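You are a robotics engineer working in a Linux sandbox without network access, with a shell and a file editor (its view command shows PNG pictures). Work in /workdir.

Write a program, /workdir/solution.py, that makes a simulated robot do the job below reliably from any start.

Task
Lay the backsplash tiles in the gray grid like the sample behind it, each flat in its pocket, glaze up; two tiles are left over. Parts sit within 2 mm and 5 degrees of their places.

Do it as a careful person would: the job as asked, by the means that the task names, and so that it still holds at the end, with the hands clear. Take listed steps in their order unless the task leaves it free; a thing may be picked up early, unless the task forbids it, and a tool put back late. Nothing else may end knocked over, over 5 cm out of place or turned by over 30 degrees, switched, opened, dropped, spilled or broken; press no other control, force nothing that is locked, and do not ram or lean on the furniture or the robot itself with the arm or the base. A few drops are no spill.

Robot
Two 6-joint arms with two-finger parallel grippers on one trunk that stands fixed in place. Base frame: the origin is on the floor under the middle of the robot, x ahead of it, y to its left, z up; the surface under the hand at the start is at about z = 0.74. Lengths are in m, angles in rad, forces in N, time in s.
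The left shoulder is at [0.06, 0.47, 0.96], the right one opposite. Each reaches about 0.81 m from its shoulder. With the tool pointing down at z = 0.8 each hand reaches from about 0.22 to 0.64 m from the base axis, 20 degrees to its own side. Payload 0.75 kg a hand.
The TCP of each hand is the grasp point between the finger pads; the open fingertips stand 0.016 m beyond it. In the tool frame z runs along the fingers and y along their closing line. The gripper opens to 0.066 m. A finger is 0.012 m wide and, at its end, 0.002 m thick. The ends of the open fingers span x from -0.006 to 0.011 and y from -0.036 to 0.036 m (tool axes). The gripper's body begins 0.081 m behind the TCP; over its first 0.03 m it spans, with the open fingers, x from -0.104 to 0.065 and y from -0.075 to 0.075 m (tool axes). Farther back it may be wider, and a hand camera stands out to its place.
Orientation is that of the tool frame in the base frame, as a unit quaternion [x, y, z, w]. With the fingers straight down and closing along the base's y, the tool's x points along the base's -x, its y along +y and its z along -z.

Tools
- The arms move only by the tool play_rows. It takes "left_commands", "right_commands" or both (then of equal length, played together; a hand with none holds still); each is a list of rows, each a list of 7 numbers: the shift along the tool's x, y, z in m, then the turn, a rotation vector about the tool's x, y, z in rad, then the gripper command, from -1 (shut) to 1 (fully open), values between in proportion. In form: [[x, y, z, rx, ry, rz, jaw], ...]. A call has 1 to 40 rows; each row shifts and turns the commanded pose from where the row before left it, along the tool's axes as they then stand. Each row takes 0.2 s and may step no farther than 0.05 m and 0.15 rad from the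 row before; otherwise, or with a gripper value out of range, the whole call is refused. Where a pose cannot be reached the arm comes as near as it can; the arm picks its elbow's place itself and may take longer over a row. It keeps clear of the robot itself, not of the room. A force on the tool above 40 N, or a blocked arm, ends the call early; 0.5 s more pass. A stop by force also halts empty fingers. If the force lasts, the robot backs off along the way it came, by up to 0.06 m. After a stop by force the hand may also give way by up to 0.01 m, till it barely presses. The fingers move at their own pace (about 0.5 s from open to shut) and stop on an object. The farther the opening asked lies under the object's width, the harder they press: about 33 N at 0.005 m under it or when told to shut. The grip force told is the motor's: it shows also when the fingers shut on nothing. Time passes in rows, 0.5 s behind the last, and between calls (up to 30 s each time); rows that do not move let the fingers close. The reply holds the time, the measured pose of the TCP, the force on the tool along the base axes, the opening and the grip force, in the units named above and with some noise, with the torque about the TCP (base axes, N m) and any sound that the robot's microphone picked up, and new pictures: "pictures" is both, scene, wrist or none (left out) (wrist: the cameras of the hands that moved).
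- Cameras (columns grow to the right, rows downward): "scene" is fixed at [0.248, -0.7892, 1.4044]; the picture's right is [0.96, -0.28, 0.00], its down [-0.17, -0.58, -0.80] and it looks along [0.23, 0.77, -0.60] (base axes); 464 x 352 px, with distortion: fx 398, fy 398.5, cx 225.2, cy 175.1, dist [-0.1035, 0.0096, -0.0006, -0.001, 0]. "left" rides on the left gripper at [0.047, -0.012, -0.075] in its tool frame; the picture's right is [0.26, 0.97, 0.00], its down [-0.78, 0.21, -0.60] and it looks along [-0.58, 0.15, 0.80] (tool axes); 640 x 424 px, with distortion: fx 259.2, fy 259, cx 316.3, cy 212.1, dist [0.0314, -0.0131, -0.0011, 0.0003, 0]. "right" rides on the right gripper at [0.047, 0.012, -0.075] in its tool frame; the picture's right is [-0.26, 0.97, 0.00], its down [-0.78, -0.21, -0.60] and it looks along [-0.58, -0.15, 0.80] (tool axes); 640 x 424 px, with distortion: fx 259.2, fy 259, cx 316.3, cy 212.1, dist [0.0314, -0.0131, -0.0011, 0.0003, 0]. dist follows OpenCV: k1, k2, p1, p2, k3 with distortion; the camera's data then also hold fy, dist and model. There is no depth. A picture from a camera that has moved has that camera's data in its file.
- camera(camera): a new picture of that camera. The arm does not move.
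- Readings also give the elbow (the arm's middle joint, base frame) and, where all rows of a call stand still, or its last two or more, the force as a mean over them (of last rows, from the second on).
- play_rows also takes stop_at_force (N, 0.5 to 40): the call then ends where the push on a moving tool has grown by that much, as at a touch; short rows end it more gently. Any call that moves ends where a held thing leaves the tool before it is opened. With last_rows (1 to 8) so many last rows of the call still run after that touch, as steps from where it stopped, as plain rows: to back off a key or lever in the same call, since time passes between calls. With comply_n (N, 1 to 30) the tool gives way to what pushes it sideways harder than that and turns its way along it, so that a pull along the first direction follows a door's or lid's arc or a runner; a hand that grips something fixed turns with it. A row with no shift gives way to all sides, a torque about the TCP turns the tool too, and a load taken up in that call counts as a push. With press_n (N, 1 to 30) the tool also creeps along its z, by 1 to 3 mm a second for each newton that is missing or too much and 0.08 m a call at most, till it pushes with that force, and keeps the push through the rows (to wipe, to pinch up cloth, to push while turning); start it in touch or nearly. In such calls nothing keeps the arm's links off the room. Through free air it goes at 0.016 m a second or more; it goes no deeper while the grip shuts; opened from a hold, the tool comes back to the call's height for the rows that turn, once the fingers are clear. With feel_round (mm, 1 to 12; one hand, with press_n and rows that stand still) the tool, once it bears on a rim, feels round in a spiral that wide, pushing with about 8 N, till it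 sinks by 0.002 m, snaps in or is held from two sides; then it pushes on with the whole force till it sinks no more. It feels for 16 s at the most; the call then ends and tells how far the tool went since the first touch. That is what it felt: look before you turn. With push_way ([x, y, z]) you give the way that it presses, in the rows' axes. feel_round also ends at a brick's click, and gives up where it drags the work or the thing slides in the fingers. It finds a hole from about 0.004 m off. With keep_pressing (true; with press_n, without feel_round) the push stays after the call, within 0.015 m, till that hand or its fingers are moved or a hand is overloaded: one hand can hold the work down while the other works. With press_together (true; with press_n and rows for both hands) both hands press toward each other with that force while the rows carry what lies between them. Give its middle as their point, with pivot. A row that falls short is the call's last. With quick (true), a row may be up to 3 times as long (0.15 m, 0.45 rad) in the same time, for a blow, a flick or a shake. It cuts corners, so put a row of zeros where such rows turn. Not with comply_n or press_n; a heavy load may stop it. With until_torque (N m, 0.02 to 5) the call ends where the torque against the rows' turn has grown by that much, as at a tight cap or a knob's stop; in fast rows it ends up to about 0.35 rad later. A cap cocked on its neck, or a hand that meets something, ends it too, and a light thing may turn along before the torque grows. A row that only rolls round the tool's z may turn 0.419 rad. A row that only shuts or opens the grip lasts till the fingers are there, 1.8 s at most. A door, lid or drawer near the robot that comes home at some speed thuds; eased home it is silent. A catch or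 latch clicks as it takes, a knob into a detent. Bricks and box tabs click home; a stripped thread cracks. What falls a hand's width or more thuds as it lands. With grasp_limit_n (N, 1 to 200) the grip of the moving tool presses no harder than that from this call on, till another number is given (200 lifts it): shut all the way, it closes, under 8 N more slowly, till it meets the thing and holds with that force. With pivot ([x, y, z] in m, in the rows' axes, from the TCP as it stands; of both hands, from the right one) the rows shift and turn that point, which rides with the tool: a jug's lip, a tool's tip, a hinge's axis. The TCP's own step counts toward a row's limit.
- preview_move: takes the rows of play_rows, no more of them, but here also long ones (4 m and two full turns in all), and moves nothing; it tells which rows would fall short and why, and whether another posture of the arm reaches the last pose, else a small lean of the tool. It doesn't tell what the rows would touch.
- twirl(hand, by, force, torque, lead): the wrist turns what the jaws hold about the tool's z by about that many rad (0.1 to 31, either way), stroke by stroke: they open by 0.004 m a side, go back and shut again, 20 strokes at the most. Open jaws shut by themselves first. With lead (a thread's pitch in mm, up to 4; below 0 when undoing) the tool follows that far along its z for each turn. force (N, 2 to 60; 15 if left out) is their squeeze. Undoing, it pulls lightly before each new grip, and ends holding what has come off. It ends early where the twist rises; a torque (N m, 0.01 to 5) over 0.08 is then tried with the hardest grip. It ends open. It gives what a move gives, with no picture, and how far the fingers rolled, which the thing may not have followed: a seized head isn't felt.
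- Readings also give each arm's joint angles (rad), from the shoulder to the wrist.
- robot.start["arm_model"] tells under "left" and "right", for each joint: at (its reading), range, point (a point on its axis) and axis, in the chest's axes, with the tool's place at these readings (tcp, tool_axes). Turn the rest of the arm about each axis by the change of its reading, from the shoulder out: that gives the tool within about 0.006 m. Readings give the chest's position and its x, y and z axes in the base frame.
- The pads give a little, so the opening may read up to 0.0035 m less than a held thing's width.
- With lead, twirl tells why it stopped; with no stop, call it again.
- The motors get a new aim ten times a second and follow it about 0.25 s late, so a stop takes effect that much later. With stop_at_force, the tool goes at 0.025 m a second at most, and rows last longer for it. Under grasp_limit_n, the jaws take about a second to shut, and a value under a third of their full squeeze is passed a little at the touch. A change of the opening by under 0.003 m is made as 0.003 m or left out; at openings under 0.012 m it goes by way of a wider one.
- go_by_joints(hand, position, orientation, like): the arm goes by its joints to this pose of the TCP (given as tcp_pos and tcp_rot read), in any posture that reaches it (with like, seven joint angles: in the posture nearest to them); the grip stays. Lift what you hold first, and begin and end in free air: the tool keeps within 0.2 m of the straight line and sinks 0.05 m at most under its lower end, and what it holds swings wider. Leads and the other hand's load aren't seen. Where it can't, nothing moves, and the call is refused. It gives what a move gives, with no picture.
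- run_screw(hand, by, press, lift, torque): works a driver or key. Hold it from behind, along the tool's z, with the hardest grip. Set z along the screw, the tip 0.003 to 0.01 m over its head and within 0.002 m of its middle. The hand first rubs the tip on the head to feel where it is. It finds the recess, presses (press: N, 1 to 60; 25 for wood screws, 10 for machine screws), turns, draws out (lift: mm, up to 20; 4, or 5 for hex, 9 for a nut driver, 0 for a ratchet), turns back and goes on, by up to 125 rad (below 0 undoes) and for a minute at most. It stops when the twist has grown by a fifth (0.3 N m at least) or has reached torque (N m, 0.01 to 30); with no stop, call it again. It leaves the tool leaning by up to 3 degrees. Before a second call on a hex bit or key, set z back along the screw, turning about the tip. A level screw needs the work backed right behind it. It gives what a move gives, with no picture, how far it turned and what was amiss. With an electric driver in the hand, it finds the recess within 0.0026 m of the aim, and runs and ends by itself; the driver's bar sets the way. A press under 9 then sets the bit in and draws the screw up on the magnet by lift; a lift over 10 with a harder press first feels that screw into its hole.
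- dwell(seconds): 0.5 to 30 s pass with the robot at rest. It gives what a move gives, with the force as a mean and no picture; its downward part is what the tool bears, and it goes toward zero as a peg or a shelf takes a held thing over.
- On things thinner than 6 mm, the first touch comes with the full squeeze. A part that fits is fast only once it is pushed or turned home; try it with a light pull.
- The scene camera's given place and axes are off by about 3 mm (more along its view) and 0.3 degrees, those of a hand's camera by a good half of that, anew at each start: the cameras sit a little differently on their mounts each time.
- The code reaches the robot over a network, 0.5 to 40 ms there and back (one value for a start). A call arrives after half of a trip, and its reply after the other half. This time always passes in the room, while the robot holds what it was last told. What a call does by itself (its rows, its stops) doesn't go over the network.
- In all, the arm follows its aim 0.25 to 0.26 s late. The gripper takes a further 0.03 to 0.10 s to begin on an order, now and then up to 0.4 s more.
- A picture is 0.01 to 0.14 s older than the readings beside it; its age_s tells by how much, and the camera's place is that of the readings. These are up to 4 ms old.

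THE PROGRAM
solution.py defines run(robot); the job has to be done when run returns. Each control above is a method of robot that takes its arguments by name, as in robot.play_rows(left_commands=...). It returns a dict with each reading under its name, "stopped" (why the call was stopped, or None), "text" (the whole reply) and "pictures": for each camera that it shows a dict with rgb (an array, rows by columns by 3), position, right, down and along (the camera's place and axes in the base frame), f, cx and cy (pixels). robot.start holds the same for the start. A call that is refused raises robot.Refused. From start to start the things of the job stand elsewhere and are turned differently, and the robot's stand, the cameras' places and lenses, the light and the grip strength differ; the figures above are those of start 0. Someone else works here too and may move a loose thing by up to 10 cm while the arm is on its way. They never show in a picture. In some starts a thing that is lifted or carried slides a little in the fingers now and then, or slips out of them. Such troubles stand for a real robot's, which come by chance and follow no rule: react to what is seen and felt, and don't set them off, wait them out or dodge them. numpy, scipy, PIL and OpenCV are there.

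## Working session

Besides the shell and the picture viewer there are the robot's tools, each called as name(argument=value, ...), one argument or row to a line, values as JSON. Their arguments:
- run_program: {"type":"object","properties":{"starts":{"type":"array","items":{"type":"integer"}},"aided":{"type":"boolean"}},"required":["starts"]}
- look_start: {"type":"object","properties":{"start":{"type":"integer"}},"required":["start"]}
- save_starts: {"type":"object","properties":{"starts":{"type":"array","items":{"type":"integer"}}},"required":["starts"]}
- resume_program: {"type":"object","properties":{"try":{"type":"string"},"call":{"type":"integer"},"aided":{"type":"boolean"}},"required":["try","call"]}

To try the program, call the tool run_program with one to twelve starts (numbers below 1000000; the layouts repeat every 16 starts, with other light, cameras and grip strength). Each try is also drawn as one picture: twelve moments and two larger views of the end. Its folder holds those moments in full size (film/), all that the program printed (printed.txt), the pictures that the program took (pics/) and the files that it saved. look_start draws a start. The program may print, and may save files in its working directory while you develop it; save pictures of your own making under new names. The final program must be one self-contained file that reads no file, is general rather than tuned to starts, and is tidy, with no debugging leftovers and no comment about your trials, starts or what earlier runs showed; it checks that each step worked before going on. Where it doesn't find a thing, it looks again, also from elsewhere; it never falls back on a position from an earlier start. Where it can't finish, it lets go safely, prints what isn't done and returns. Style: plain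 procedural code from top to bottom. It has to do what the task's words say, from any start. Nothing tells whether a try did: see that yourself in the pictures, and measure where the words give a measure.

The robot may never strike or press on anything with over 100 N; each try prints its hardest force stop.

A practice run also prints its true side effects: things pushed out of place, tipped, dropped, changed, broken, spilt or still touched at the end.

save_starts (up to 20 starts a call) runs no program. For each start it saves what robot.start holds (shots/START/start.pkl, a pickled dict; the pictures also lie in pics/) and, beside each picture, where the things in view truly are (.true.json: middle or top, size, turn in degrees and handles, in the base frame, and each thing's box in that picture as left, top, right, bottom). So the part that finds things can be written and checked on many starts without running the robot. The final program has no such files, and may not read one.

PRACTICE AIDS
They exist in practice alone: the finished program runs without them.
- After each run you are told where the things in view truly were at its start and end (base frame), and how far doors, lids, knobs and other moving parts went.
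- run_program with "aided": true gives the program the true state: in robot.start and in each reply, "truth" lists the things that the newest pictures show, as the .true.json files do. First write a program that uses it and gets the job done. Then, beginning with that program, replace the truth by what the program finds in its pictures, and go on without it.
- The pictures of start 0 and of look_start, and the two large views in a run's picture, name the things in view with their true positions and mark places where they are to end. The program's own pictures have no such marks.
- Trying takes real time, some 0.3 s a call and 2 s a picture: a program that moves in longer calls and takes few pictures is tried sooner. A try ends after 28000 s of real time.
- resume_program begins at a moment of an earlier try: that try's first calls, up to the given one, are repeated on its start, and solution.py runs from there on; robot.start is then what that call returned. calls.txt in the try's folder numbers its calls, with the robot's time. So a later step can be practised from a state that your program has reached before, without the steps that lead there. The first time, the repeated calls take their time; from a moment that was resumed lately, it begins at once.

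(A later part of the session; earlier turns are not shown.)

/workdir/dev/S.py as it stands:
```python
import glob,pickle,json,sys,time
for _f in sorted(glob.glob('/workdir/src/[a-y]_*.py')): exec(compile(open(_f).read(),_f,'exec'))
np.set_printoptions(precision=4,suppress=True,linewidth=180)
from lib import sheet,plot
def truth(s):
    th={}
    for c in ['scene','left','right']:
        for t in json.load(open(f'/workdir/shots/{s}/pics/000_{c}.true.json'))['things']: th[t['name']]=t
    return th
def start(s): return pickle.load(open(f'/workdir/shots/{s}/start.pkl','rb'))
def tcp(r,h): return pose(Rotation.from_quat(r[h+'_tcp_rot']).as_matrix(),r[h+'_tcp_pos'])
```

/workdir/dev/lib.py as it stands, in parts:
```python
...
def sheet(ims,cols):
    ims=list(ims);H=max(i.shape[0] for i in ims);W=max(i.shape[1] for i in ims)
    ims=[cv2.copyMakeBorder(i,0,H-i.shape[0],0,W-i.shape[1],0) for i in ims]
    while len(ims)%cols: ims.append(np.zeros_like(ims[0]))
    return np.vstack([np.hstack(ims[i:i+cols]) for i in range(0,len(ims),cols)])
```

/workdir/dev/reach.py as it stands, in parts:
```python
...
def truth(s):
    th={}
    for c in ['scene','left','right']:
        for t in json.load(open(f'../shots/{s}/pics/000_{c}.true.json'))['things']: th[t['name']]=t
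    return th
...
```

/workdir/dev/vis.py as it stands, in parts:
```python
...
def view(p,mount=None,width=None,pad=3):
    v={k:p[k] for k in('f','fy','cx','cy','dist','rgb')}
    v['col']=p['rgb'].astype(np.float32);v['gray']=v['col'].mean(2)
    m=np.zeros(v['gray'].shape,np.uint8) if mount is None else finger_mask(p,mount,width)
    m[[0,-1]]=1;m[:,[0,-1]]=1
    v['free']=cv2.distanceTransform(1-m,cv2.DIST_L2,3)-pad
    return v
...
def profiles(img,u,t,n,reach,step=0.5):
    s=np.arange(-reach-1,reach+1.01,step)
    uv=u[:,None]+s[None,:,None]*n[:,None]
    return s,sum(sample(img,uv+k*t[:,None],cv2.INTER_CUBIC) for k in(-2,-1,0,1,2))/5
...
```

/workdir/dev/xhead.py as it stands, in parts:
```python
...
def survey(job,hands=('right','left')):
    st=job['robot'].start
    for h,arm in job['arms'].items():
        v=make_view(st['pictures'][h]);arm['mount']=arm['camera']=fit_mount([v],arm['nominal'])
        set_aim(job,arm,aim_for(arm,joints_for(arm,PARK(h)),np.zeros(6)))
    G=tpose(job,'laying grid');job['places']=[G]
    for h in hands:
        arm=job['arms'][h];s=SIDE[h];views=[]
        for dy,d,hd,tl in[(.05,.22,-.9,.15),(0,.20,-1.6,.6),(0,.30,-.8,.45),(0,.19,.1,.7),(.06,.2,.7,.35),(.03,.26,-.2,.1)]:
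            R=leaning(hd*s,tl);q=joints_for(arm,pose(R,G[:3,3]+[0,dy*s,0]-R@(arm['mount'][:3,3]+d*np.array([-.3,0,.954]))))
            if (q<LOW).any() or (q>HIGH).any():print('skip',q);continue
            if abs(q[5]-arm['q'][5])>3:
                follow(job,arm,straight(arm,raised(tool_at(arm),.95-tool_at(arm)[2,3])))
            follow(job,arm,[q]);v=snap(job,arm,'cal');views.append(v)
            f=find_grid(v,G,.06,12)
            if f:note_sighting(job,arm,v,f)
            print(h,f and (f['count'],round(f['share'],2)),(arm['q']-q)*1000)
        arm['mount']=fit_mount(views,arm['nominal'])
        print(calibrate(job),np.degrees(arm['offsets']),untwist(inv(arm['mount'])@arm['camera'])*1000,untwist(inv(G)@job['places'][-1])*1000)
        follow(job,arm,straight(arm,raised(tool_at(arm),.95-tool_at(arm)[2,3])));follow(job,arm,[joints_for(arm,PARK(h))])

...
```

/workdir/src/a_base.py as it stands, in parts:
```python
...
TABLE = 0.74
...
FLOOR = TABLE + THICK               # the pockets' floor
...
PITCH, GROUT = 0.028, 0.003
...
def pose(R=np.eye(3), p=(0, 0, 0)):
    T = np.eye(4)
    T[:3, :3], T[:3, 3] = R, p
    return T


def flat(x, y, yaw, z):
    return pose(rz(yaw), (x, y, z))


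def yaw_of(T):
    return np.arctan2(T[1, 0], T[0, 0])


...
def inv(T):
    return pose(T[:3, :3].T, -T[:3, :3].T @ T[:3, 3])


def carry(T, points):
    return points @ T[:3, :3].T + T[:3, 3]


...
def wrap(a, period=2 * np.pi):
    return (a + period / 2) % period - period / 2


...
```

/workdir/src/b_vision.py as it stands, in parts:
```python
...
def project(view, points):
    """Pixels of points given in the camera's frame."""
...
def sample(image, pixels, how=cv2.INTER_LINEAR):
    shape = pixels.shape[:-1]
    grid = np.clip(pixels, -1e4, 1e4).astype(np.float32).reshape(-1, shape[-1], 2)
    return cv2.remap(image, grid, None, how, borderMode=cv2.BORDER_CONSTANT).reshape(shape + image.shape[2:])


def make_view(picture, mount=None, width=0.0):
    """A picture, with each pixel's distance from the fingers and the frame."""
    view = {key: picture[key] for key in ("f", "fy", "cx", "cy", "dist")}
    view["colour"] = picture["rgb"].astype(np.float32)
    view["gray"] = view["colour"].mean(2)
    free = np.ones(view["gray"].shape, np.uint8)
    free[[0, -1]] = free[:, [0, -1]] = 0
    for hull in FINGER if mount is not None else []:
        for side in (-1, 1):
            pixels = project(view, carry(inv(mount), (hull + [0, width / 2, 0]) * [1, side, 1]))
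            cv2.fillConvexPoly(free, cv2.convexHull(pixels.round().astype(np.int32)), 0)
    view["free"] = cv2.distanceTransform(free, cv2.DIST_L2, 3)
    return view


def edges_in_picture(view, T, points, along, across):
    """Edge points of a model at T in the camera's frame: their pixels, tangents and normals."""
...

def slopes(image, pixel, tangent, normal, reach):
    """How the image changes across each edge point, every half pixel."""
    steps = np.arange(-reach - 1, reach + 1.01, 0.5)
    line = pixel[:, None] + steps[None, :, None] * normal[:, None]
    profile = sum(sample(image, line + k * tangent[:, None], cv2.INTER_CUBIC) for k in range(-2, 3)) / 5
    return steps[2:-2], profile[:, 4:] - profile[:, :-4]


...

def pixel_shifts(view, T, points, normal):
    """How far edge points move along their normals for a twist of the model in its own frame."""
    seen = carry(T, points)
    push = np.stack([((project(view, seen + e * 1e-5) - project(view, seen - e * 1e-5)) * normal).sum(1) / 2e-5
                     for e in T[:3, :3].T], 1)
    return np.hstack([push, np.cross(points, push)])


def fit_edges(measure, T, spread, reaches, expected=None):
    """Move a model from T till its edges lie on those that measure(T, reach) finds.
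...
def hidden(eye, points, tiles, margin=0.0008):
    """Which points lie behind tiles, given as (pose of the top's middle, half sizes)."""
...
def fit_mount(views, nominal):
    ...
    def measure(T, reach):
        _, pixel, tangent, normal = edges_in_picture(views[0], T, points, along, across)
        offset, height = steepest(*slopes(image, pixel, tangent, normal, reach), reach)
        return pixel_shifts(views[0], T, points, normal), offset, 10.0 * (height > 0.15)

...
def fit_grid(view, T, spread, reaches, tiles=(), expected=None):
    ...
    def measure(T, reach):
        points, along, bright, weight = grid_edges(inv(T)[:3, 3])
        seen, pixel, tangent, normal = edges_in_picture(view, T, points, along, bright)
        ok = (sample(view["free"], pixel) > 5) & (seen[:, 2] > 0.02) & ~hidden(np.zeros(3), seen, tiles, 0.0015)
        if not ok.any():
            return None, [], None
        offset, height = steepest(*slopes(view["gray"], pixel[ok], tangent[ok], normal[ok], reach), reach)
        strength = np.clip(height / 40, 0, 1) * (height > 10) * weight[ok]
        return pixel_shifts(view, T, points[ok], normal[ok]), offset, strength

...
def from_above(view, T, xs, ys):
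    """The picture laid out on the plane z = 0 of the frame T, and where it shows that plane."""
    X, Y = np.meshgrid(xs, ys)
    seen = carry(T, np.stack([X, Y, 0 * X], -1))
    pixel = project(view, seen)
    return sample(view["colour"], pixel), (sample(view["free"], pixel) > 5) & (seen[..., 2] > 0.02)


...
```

View /workdir/dev/m.png

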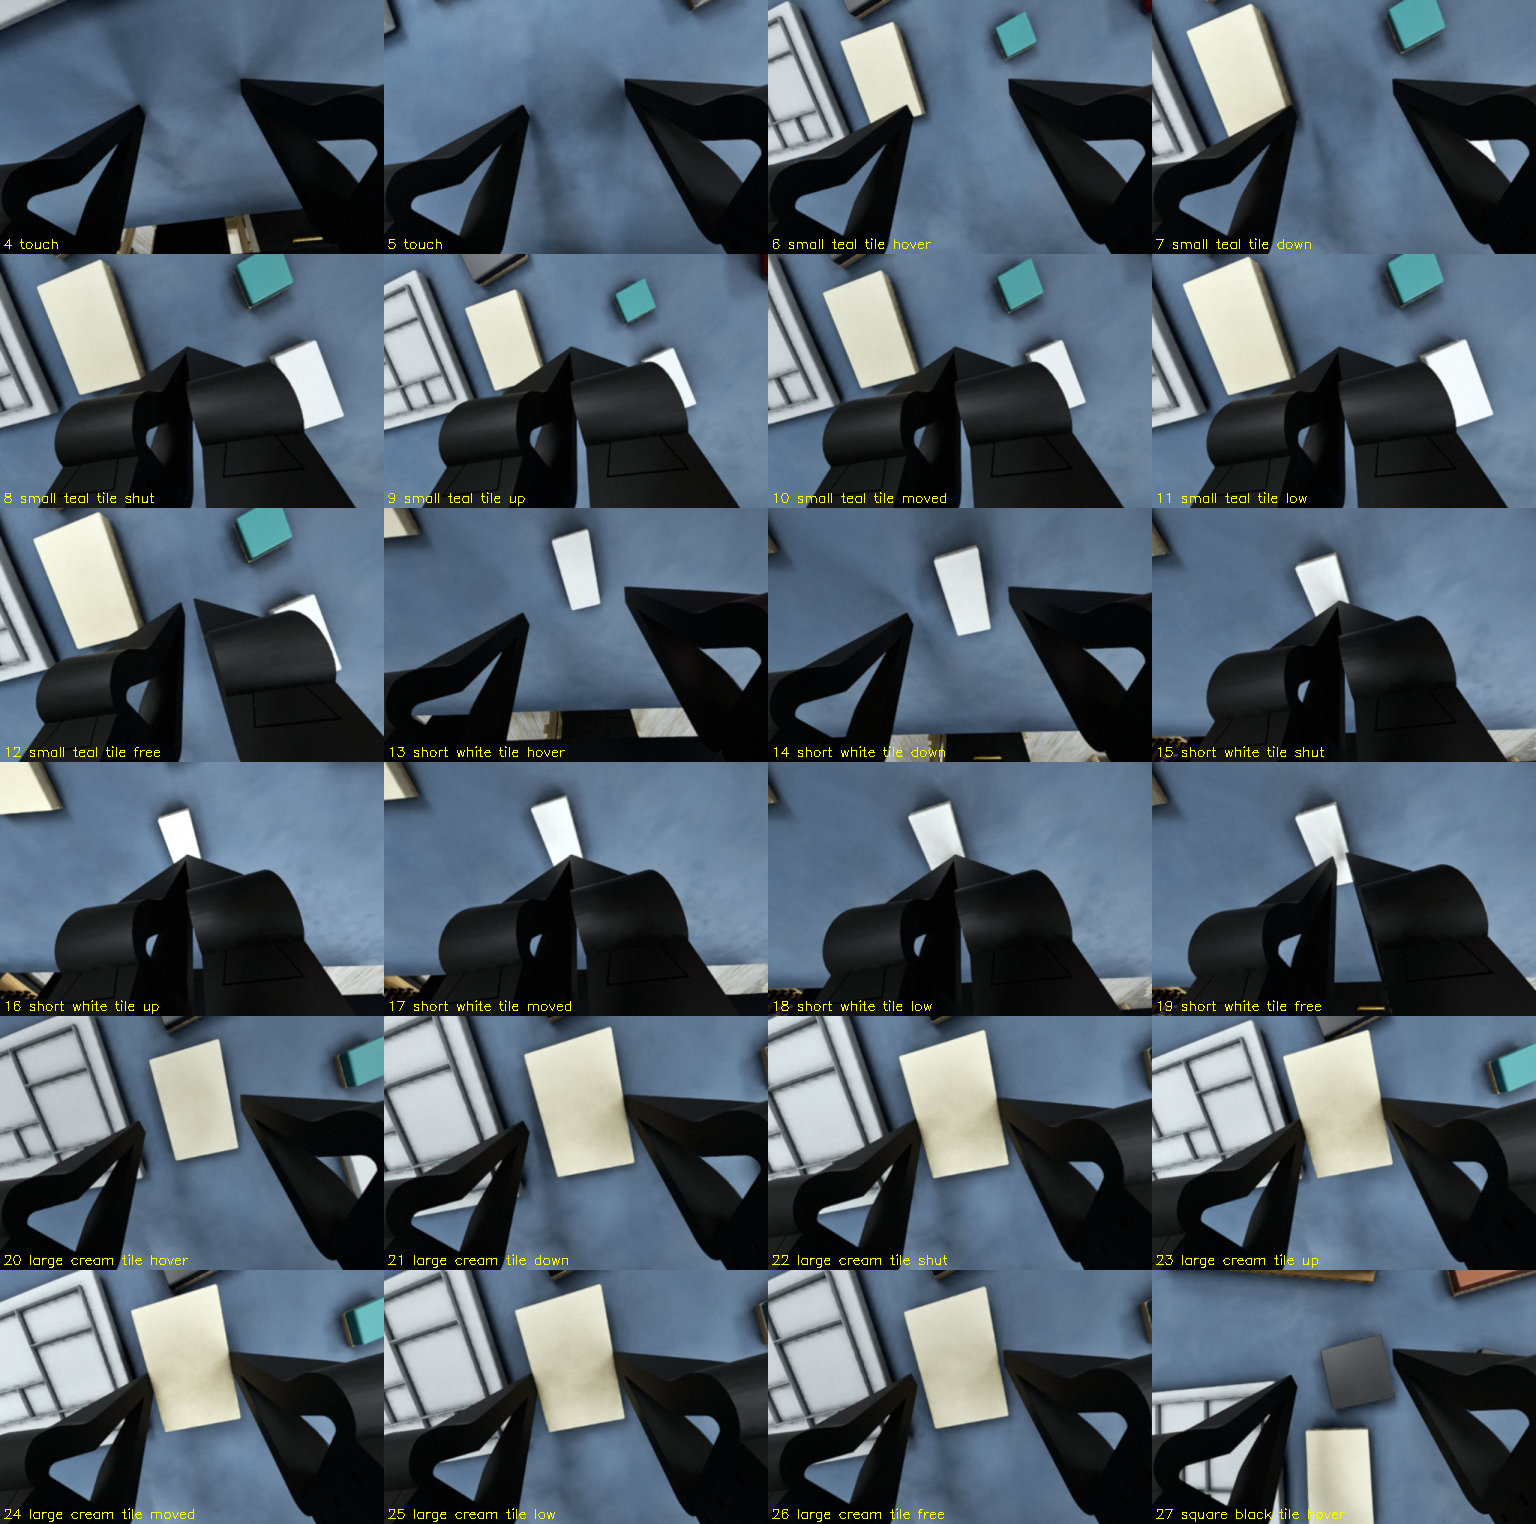

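```bash
cd /workdir; ls runs/010_start12; sed -n 28,52p runs/010_start12/calls.txt | cut -c1-260; grep -n -i stop runs/010_start12/calls.txt | cut -c1-300
```

```text
calls.txt
film
film.png
log.pkl
pics
printed.txt
solution.py
28 65.3 s play_rows
29 66.4 s play_rows
30 67.5 s play_rows
31 68.7 s play_rows
32 69.8 s play_rows
33 70.9 s play_rows
34 72.1 s play_rows
35 73.2 s play_rows
36 74.1 s play_rows
37 75.2 s play_rows
38 76.4 s play_rows
39 76.4 s camera
40 80.8 s play_rows
41 80.8 s camera
42 82.3 s play_rows
43 83.3 s play_rows
44 84.2 s play_rows
45 85.1 s play_rows
46 86.0 s play_rows
47 87.0 s play_rows
48 87.9 s play_rows
49 88.8 s play_rows
50 89.8 s play_rows
51 90.5 s play_rows
52 90.5 s camera
```

```bash
cd /workdir/dev; python - <<'E'
from S import *
L=pickle.load(open('../runs/010_start12/log.pkl','rb'))
def c(i,x,y,w=170,h=170,k=3):return cv2.resize((255*(L[i]['rgb'][y:y+h,x:x+w,::-1]/255.)**.8).astype(np.uint8),None,fx=k,fy=k,interpolation=cv2.INTER_CUBIC)
cv2.imwrite('m.png',sheet([c(8,360,0),c(8,90,70),c(14,240,50),c(27,250,80),c(22,260,100),c(23,470,0),c(28,250,80),c(41,240,60),c(42,240,60)],3))
E
```

```text
(no output)
```

View /workdir/dev/m.png

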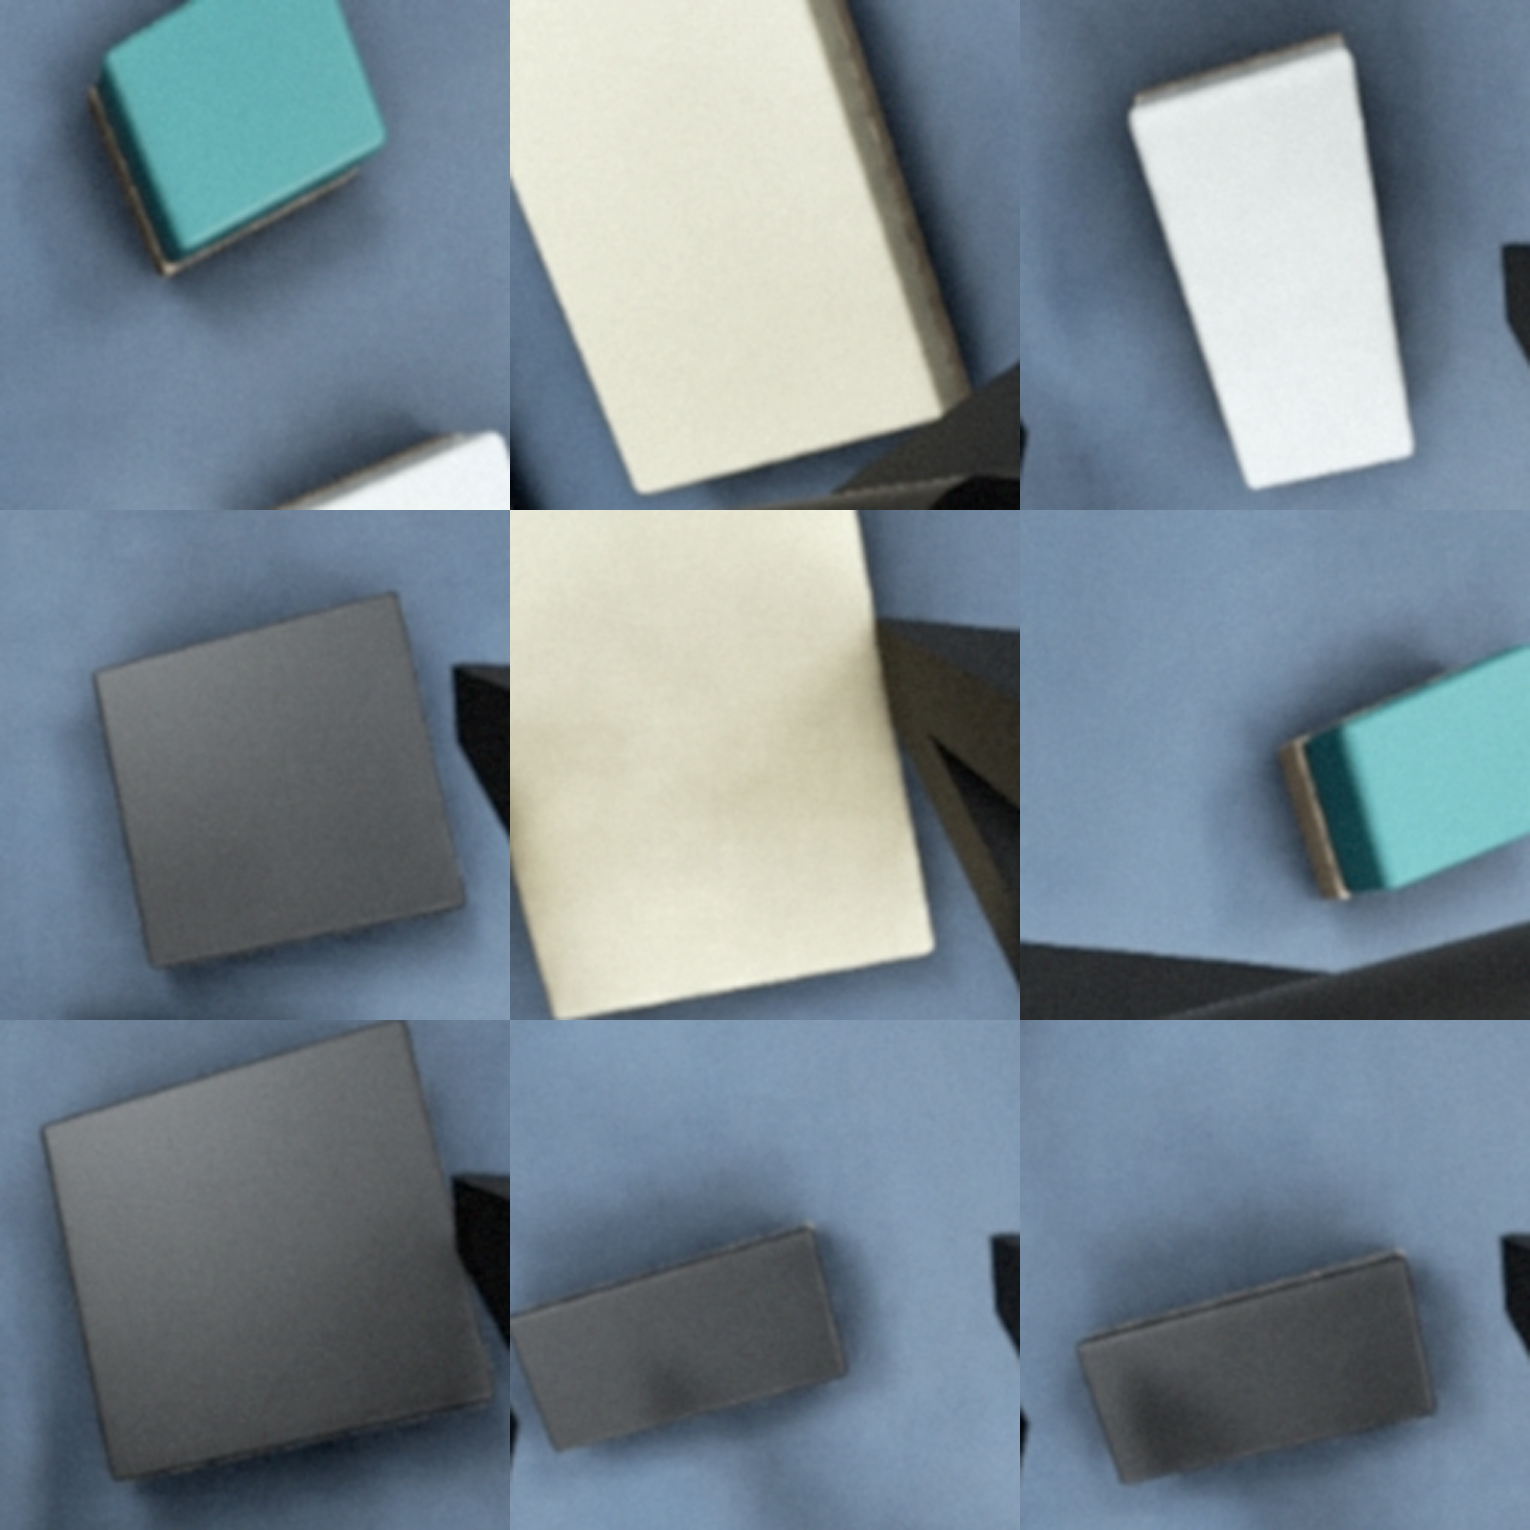

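```bash
cd /workdir/src; cat >> b_vision.py <<'E'


# ---------------------------------------------------------------- seeing tiles
INSET = 0.0005          # the glaze ends this far inside a tile's sides
ROUNDING = 0.001        # of its edges
SHAPES = [(1, 1), (2, 1), (2, 2), (3, 1), (3, 2)]


def half_size(shape):
    return (np.array(shape) * PITCH - GROUT) / 2


def hues(colour):
    """Blue against red, and green against both: these stay the same in light and shade."""
    r, g, b = np.moveaxis(np.log(colour + 8), -1, 0)
    return np.stack([b - r, 2 * g - r - b], -1)


def tile_edges(eye, half):
    """The outline of a tile's top as seen from eye: points, directions, outward normals, sides."""
    points, along, outward, sides = [], [], [], []
    for side, out in enumerate(np.array([[1.0, 0, 0], [0, 1, 0], [-1, 0, 0], [0, -1, 0]])):
        way = np.cross(out, [0, 0, 1.0])
        length, reach = abs(way[:2]) @ half - 0.003, abs(out[:2]) @ half - INSET - ROUNDING
        parts = np.linspace(-length, length, int(6 + 200 * length))[:, None]
        rim = min(np.arctan2(eye[2], reach - eye @ out), 1.2)
        points.append(out * (reach + ROUNDING * np.sin(rim)) + parts * way + [0, 0, ROUNDING * (np.cos(rim) - 1)])
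        along.append(0 * parts + way)
        outward.append(0 * parts + out)
        sides += [side] * len(parts)
    return np.vstack(points), np.vstack(along), np.vstack(outward), np.array(sides)


def glaze_edges(view, T, half, reach, others=()):
    """Where the glaze of a tile at T in the camera's frame ends, round its outline."""
    points, along, outward, sides = tile_edges(inv(T)[:3, 3], half)
    seen, pixel, tangent, normal = edges_in_picture(view, T, points, along, outward)
    ok = (sample(view["free"], pixel) > 4) & (seen[:, 2] > 0.02) & ~hidden(np.zeros(3), seen, others)
    if not ok.any():
        return np.zeros((0, 6)), np.zeros(0), np.zeros(0), sides[ok]
    pixel, tangent, normal = pixel[ok], tangent[ok], normal[ok]
    steps, profile = profiles(view["vivid"], pixel, tangent, normal, reach + 2)
    slope = np.linalg.norm(profile[:, 6:-2] - profile[:, 2:-6], axis=2)
    strayed = np.maximum.accumulate(np.linalg.norm(profile - profile[:, :2].mean(1, keepdims=True), axis=2), 1)[:, :-8]
    offset, height = steepest(steps[4:-4], slope, reach, 1 / (1 + (strayed / 25) ** 2))
    return pixel_shifts(view, T, points[ok], normal), offset, np.clip((height - 7) / 15, 0, 1), sides[ok]


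def fit_tile(views, T, half, spread, reaches=(8, 5, 3, 3, 2), others=(), expected=None):
    """A tile's pose in the room. Its score is the share of the two worst sides that is seen as it should be."""
    last = {}

    def measure(T, reach):
        parts = [glaze_edges(view, inv(view["pose"]) @ T, half, reach,
                             [(inv(view["pose"]) @ place, size) for place, size in others]) for view in views]
        J, offset, strength, last["sides"] = [np.concatenate(part) for part in zip(*parts)]
        return J, offset, 4 * strength

    fit = fit_edges(measure, T, spread, reaches, expected)
    fit["sides"] = np.zeros(4)
    if fit["count"]:
        full = np.bincount(tile_edges(np.ones(3), half)[3])
        fit["sides"] = np.bincount(last["sides"][fit["agree"]], minlength=4) / full / len(views)
    return fit


def glaze_colour(view, T, half):
    """The middle colour of a tile's top, or None where too little of it is seen."""
    X, Y = np.meshgrid(*[np.linspace(-0.7 * size, 0.7 * size, 7) for size in half])
    pixel = project(view, carry(inv(view["pose"]) @ T, np.stack([X, Y, 0 * X], -1)))
    shown = sample(view["free"], pixel) > 3
    return np.median(sample(view["colour"], pixel)[shown], 0) if shown.sum() > 12 else None


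def table_colour(view):
    """The table's colour in this picture: the commonest of its bluish hues."""
    colour = cv2.blur(view["colour"], (5, 5))[::4, ::4][view["free"][::4, ::4] > 5]
    colour = colour[(colour.mean(1) > 50) & (colour[:, 2] > 1.15 * colour[:, 0]) & (colour[:, 2] > 1.05 * colour[:, 1])]
    return np.median(colour[colour.mean(1) >= np.median(colour.mean(1))], 0) if len(colour) > 50 else None


def loose_tiles(view, middle, span, cell=0.001):
    """Tiles that lie free on the table within span of middle and are seen whole: (pose, shape, colour)."""
    table = table_colour(view)
    if table is None:
        return []
    xs, ys = [np.arange(at - span, at + span, cell) for at in middle[:2]]
    solid, whole = True, True
    for z in (TABLE + 0.001, FLOOR):
        colour, shown = from_above(view, inv(view["pose"]) @ pose(p=(0, 0, z)), xs, ys)
        solid = solid & (np.linalg.norm(hues(cv2.blur(colour, (3, 3))) - hues(table), axis=2) > 0.22) & shown
        whole = whole & shown
    solid = cv2.morphologyEx(solid.astype(np.uint8), cv2.MORPH_OPEN, np.ones((7, 7)))
    found = []
    for outline in cv2.findContours(solid, cv2.RETR_EXTERNAL, cv2.CHAIN_APPROX_NONE)[0]:
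        (column, row), sizes, angle = cv2.minAreaRect(outline)
        yaw = np.radians(angle + 90 * (sizes[1] > sizes[0]))
        sizes = np.sort(sizes)[::-1] * cell
        shape = min(SHAPES, key=lambda shape: abs(2 * half_size(shape) - sizes).max())
        if abs(2 * half_size(shape) - sizes).max() > 0.011:
            continue
        T = flat(xs[0] + column * cell, ys[0] + row * cell, yaw, FLOOR)
        fit = fit_tile([view], T, half_size(shape), [0.004, 0.004, 0.002, 0.005, 0.005, 0.2], (5, 4, 3, 2, 2))
        colour = glaze_colour(view, fit["pose"], half_size(shape))
        if fit["sides"].min() > 0.25 and fit["share"] > 0.6 and colour is not None:
            found.append(dict(fit, shape=shape, colour=colour, table=table))
    return found
E
python - <<'E'
s=open('/workdir/src/b_vision.py').read()
a=s.index("def slopes(");b=s.index("def pixel_shifts")
s=s[:a]+'''def profiles(image, pixel, tangent, normal, reach):
    """The image across each edge point, every half pixel."""
    steps = np.arange(-reach - 1, reach + 1.01, 0.5)
    line = pixel[:, None] + steps[None, :, None] * normal[:, None]
    return steps, sum(sample(image, line + k * tangent[:, None], cv2.INTER_CUBIC) for k in range(-2, 3)) / 5


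def steepest(steps, slope, reach, favour=1.0):
    """Place and height of each row's peak, near and favoured ones preferred."""
    peak = (slope[:, 1:-1] >= slope[:, :-2]) & (slope[:, 1:-1] >= slope[:, 2:])
    i = 1 + np.argmax((slope * favour * np.exp(-0.5 * (steps / reach) ** 2))[:, 1:-1] * peak, 1)
    rows = np.arange(len(slope))
    a, b, c = slope[rows, i - 1], slope[rows, i], slope[rows, i + 1]
    return steps[i] + 0.5 * np.clip(0.5 * (a - c) / np.minimum(a - 2 * b + c, -1e-6), -1, 1), b * peak[rows, i - 1]


def rises(image, pixel, tangent, normal, reach):
    """Where, and by how much, the image gets brighter along each normal."""
    steps, profile = profiles(image, pixel, tangent, normal, reach)
    return steepest(steps[2:-2], profile[:, 4:] - profile[:, :-4], reach)


'''+s[b:]
s=s.replace("steepest(*slopes(image, pixel, tangent, normal, reach), reach)","rises(image, pixel, tangent, normal, reach)")
s=s.replace("""steepest(*slopes(view["gray"], pixel[ok], tangent[ok], normal[ok], reach), reach)""","""rises(view["gray"], pixel[ok], tangent[ok], normal[ok], reach)""")
s=s.replace("""    view["gray"] = view["colour"].mean(2)
""","""    view["gray"] = view["colour"].mean(2)
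    view["vivid"] = view["colour"] @ np.float32([[0.33, -1, -0.5], [0.33, 0, 1], [0.33, 1, -0.5]])
""")
open('/workdir/src/b_vision.py','w').write(s)
E
cd /workdir/dev; cat >> S.py <<'E'
def logview(e):
    v=make_view(dict(e['view'],rgb=e['rgb']),e['mount'],e['width']);v['pose']=e['view']['pose'];v['q']=e['view']['q'];return v
def outline(im,v,T,half,col=(0,0,255),k=1,o=(0,0)):
    P=np.array([[1,1,0],[1,-1,0],[-1,-1,0],[-1,1,0]])*np.r_[half,0];u=(project(v,carry(inv(v['pose'])@T,P))-o+.5)*k-.5
    cv2.polylines(im,[(u*16).round().astype(np.int32)],True,col,1,cv2.LINE_AA,4)
E
cat > t2.py <<'E'
from S import *
L=pickle.load(open(f'../runs/{sys.argv[1]}/log.pkl','rb'));ims=[]
for i in eval(sys.argv[2]):
    e=L[i];v=logview(e);t0=time.time();F=loose_tiles(v,v['pose'][:3,3],.3);im=e['rgb'][:,:,::-1].copy()
    for f in F:
        T=f['pose'];n,t=min(e['truth'].items(),key=lambda t:np.linalg.norm(np.array(t[1]['centre'][:2])-T[:2,3]))
        g=fit_tile([v],T,half_size(f['shape']),[.004,.004,.01,.005,.005,.2],(3,2,2))
        print(i,n,f['shape'],((T[:2,3]-t['centre'][:2])*1000).round(1),round((g['pose'][2,3]-FLOOR)*1000,1),round(np.degrees(wrap(yaw_of(T)-np.radians(t['yaw']),np.pi/2)),1),f['sides'].round(1),f['colour'],round(np.linalg.norm(T[:3,3]-v['pose'][:3,3]),2))
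        outline(im,v,T,half_size(f['shape']))
    ims.append(im)
print(time.time()-t0)
cv2.imwrite('m.png',cv2.resize(sheet(ims,3),None,fx=.8,fy=.8,interpolation=cv2.INTER_AREA))
E
python t2.py 010_start12 "[0,1,2,3,6,7,13,14,20,27,34,41]"
```

```text
6 small teal tile (1, 1) [ 4.9 -6.5] 0.5 -0.6 [1. 1. 1. 1.] [ 83.6455 166.043  170.5137] 0.15
7 small teal tile (1, 1) [ 4.9 -6.5] -0.2 -0.5 [1.  1.  0.6 0.3] [ 84.6875 166.9922 170.4971] 0.12
13 short white tile (2, 1) [ 4.9 -6. ] 1.2 -0.3 [1. 1. 1. 1.] [227.     234.375  235.4062] 0.12
14 short white tile (2, 1) [ 4.8 -6.2] 0.8 -0.3 [1.  1.  1.  0.9] [223.6016 230.5625 230.5156] 0.1
20 large cream tile (3, 2) [ 5.1 -6.6] 1.1 -0.0 [1. 1. 1. 1.] [207.1172 206.2617 186.8047] 0.12
27 square black tile (2, 2) [ 5.7 -7.1] -0.8 0.4 [0.9 0.8 1.  1. ] [72.5625 77.04   79.3125] 0.13
41 small teal tile (1, 1) [ 4.3 -7.3] -1.2 0.1 [1. 1. 1. 1.] [100.6611 170.6387 173.7266] 0.15
41 short white tile (2, 1) [ 6.2 -7.8] 1.3 -0.3 [1. 1. 1. 1.] [248.2031 254.4219 254.4688] 0.2
41 short black tile (2, 1) [ 4.5 -7. ] -0.1 -0.1 [1.  0.6 0.6 0.8] [59.1758 62.832  64.25  ] 0.13
0.5122089385986328
```

View /workdir/dev/m.png

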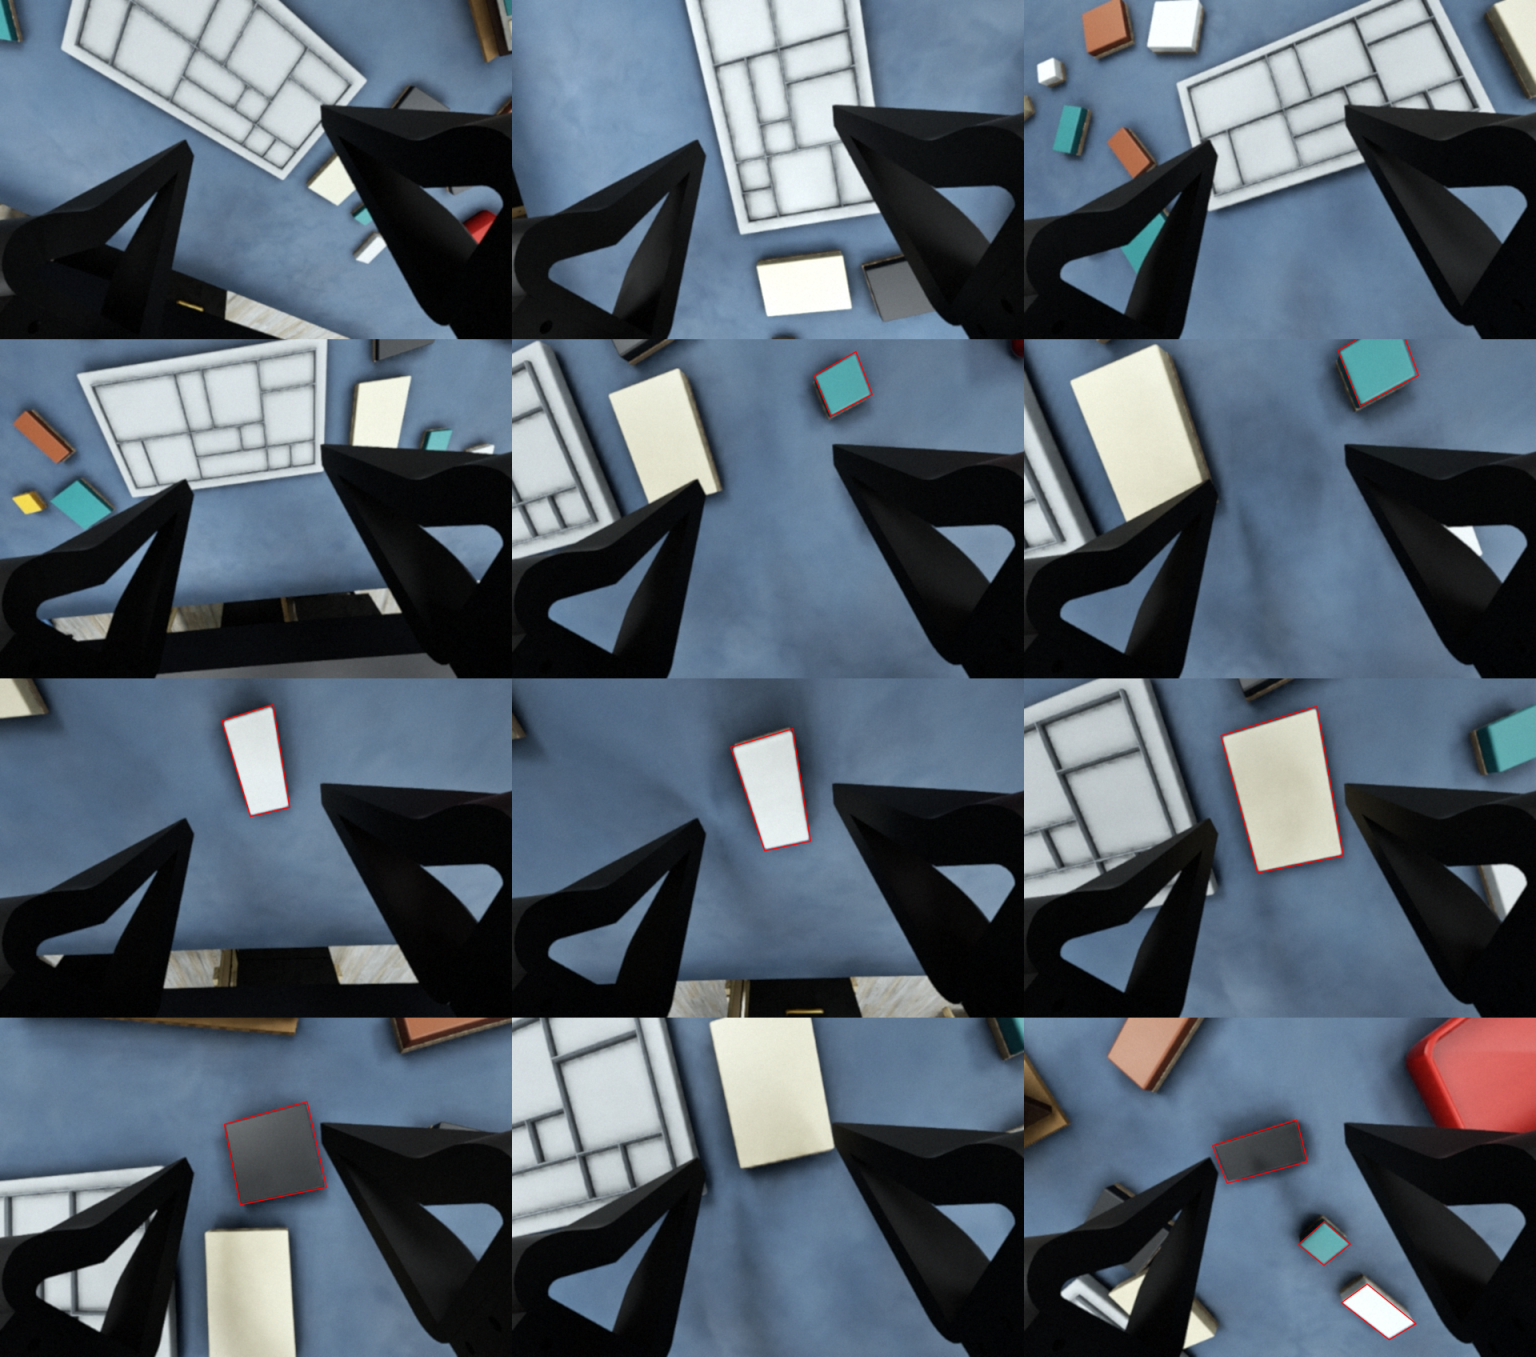

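```bash
cd /workdir/dev; python - <<'E'
from S import *
ims=[]
for s in range(16):
    r=start(s)
    for c in('scene','right'):
        T=[t for t in json.load(open(f'../shots/{s}/pics/000_{c}.true.json'))['things'] if 'sample' in t['name']]
        if not T:continue
        b=T[0]['box'];im=r['pictures'][c]['rgb'][max(0,b[1]-10):b[3]+10,max(0,b[0]-10):b[2]+10,::-1]
        k=min(300/im.shape[0],300/im.shape[1]);im=cv2.resize(im,None,fx=k,fy=k,interpolation=cv2.INTER_CUBIC);cv2.putText(im,f'{s}{c[0]}',(2,12),0,.5,(0,255,255));ims.append(im)
    t=truth(s);print(s,[(t[n]['centre'][:2],t[n]['yaw']) for n in('mosaic sample','laying grid','long brown tile','square white tile','scrap tray') if n in t])
cv2.imwrite('m.png',sheet(ims[:25],5))
E
```

```text
0 [([0.692, -0.07], -87.0), ([0.535, -0.06], -90.0), ([0.727, -0.336], -74.0), ([0.572, 0.128], -100.0)]
1 [([0.499, 0.029], -94.0), ([0.669, -0.225], -63.0), ([0.52, 0.209], -98.0)]
2 [([0.719, -0.15], -85.0), ([0.471, -0.069], -20.0), ([0.623, -0.355], -80.0), ([0.523, 0.127], -84.0)]
3 [([0.715, -0.093], -88.0), ([0.443, -0.105], -96.0), ([0.599, -0.414], -104.0), ([0.585, 0.002], -123.0)]
4 [([0.762, -0.107], -80.0), ([0.585, -0.106], -91.0), ([0.697, -0.389], -118.0), ([0.633, 0.092], -90.0)]
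5 [([0.704, -0.066], -98.0), ([0.397, -0.012], -12.0), ([0.626, -0.325], -84.0), ([0.52, 0.148], -100.0)]
6 [([0.685, -0.082], -95.0), ([0.483, -0.06], -107.0), ([0.638, -0.385], 109.0), ([0.529, 0.13], -97.0)]
7 [([0.543, -0.007], -82.0), ([0.622, -0.331], -57.0), ([0.582, 0.17], -8.0)]
8 [([0.539, -0.054], -37.0), ([0.653, -0.284], -74.0), ([0.565, 0.14], -87.0)]
9 [([0.714, -0.075], -83.0), ([0.461, -0.065], -99.0), ([0.639, -0.303], -121.0), ([0.512, 0.115], -92.0)]
10 [([0.522, -0.036], 2.0), ([0.705, -0.269], -93.0), ([0.583, 0.115], -93.0)]
11 [([0.449, -0.016], -104.0), ([0.641, -0.247], -87.0), ([0.52, 0.185], -70.0)]
12 [([0.501, -0.007], -88.0), ([0.652, -0.319], -80.0), ([0.631, 0.108], -112.0)]
13 [([0.718, 0.009], -95.0), ([0.454, 0.038], -112.0), ([0.646, -0.263], -121.0), ([0.538, 0.224], -98.0)]
14 [([0.578, -0.006], -81.0), ([0.695, -0.259], -78.0), ([0.628, 0.184], -81.0)]
15 [([0.73, -0.066], -68.0), ([0.53, 0.001], -93.0), ([0.575, -0.209], -94.0), ([0.432, 0.187], -81.0)]
```

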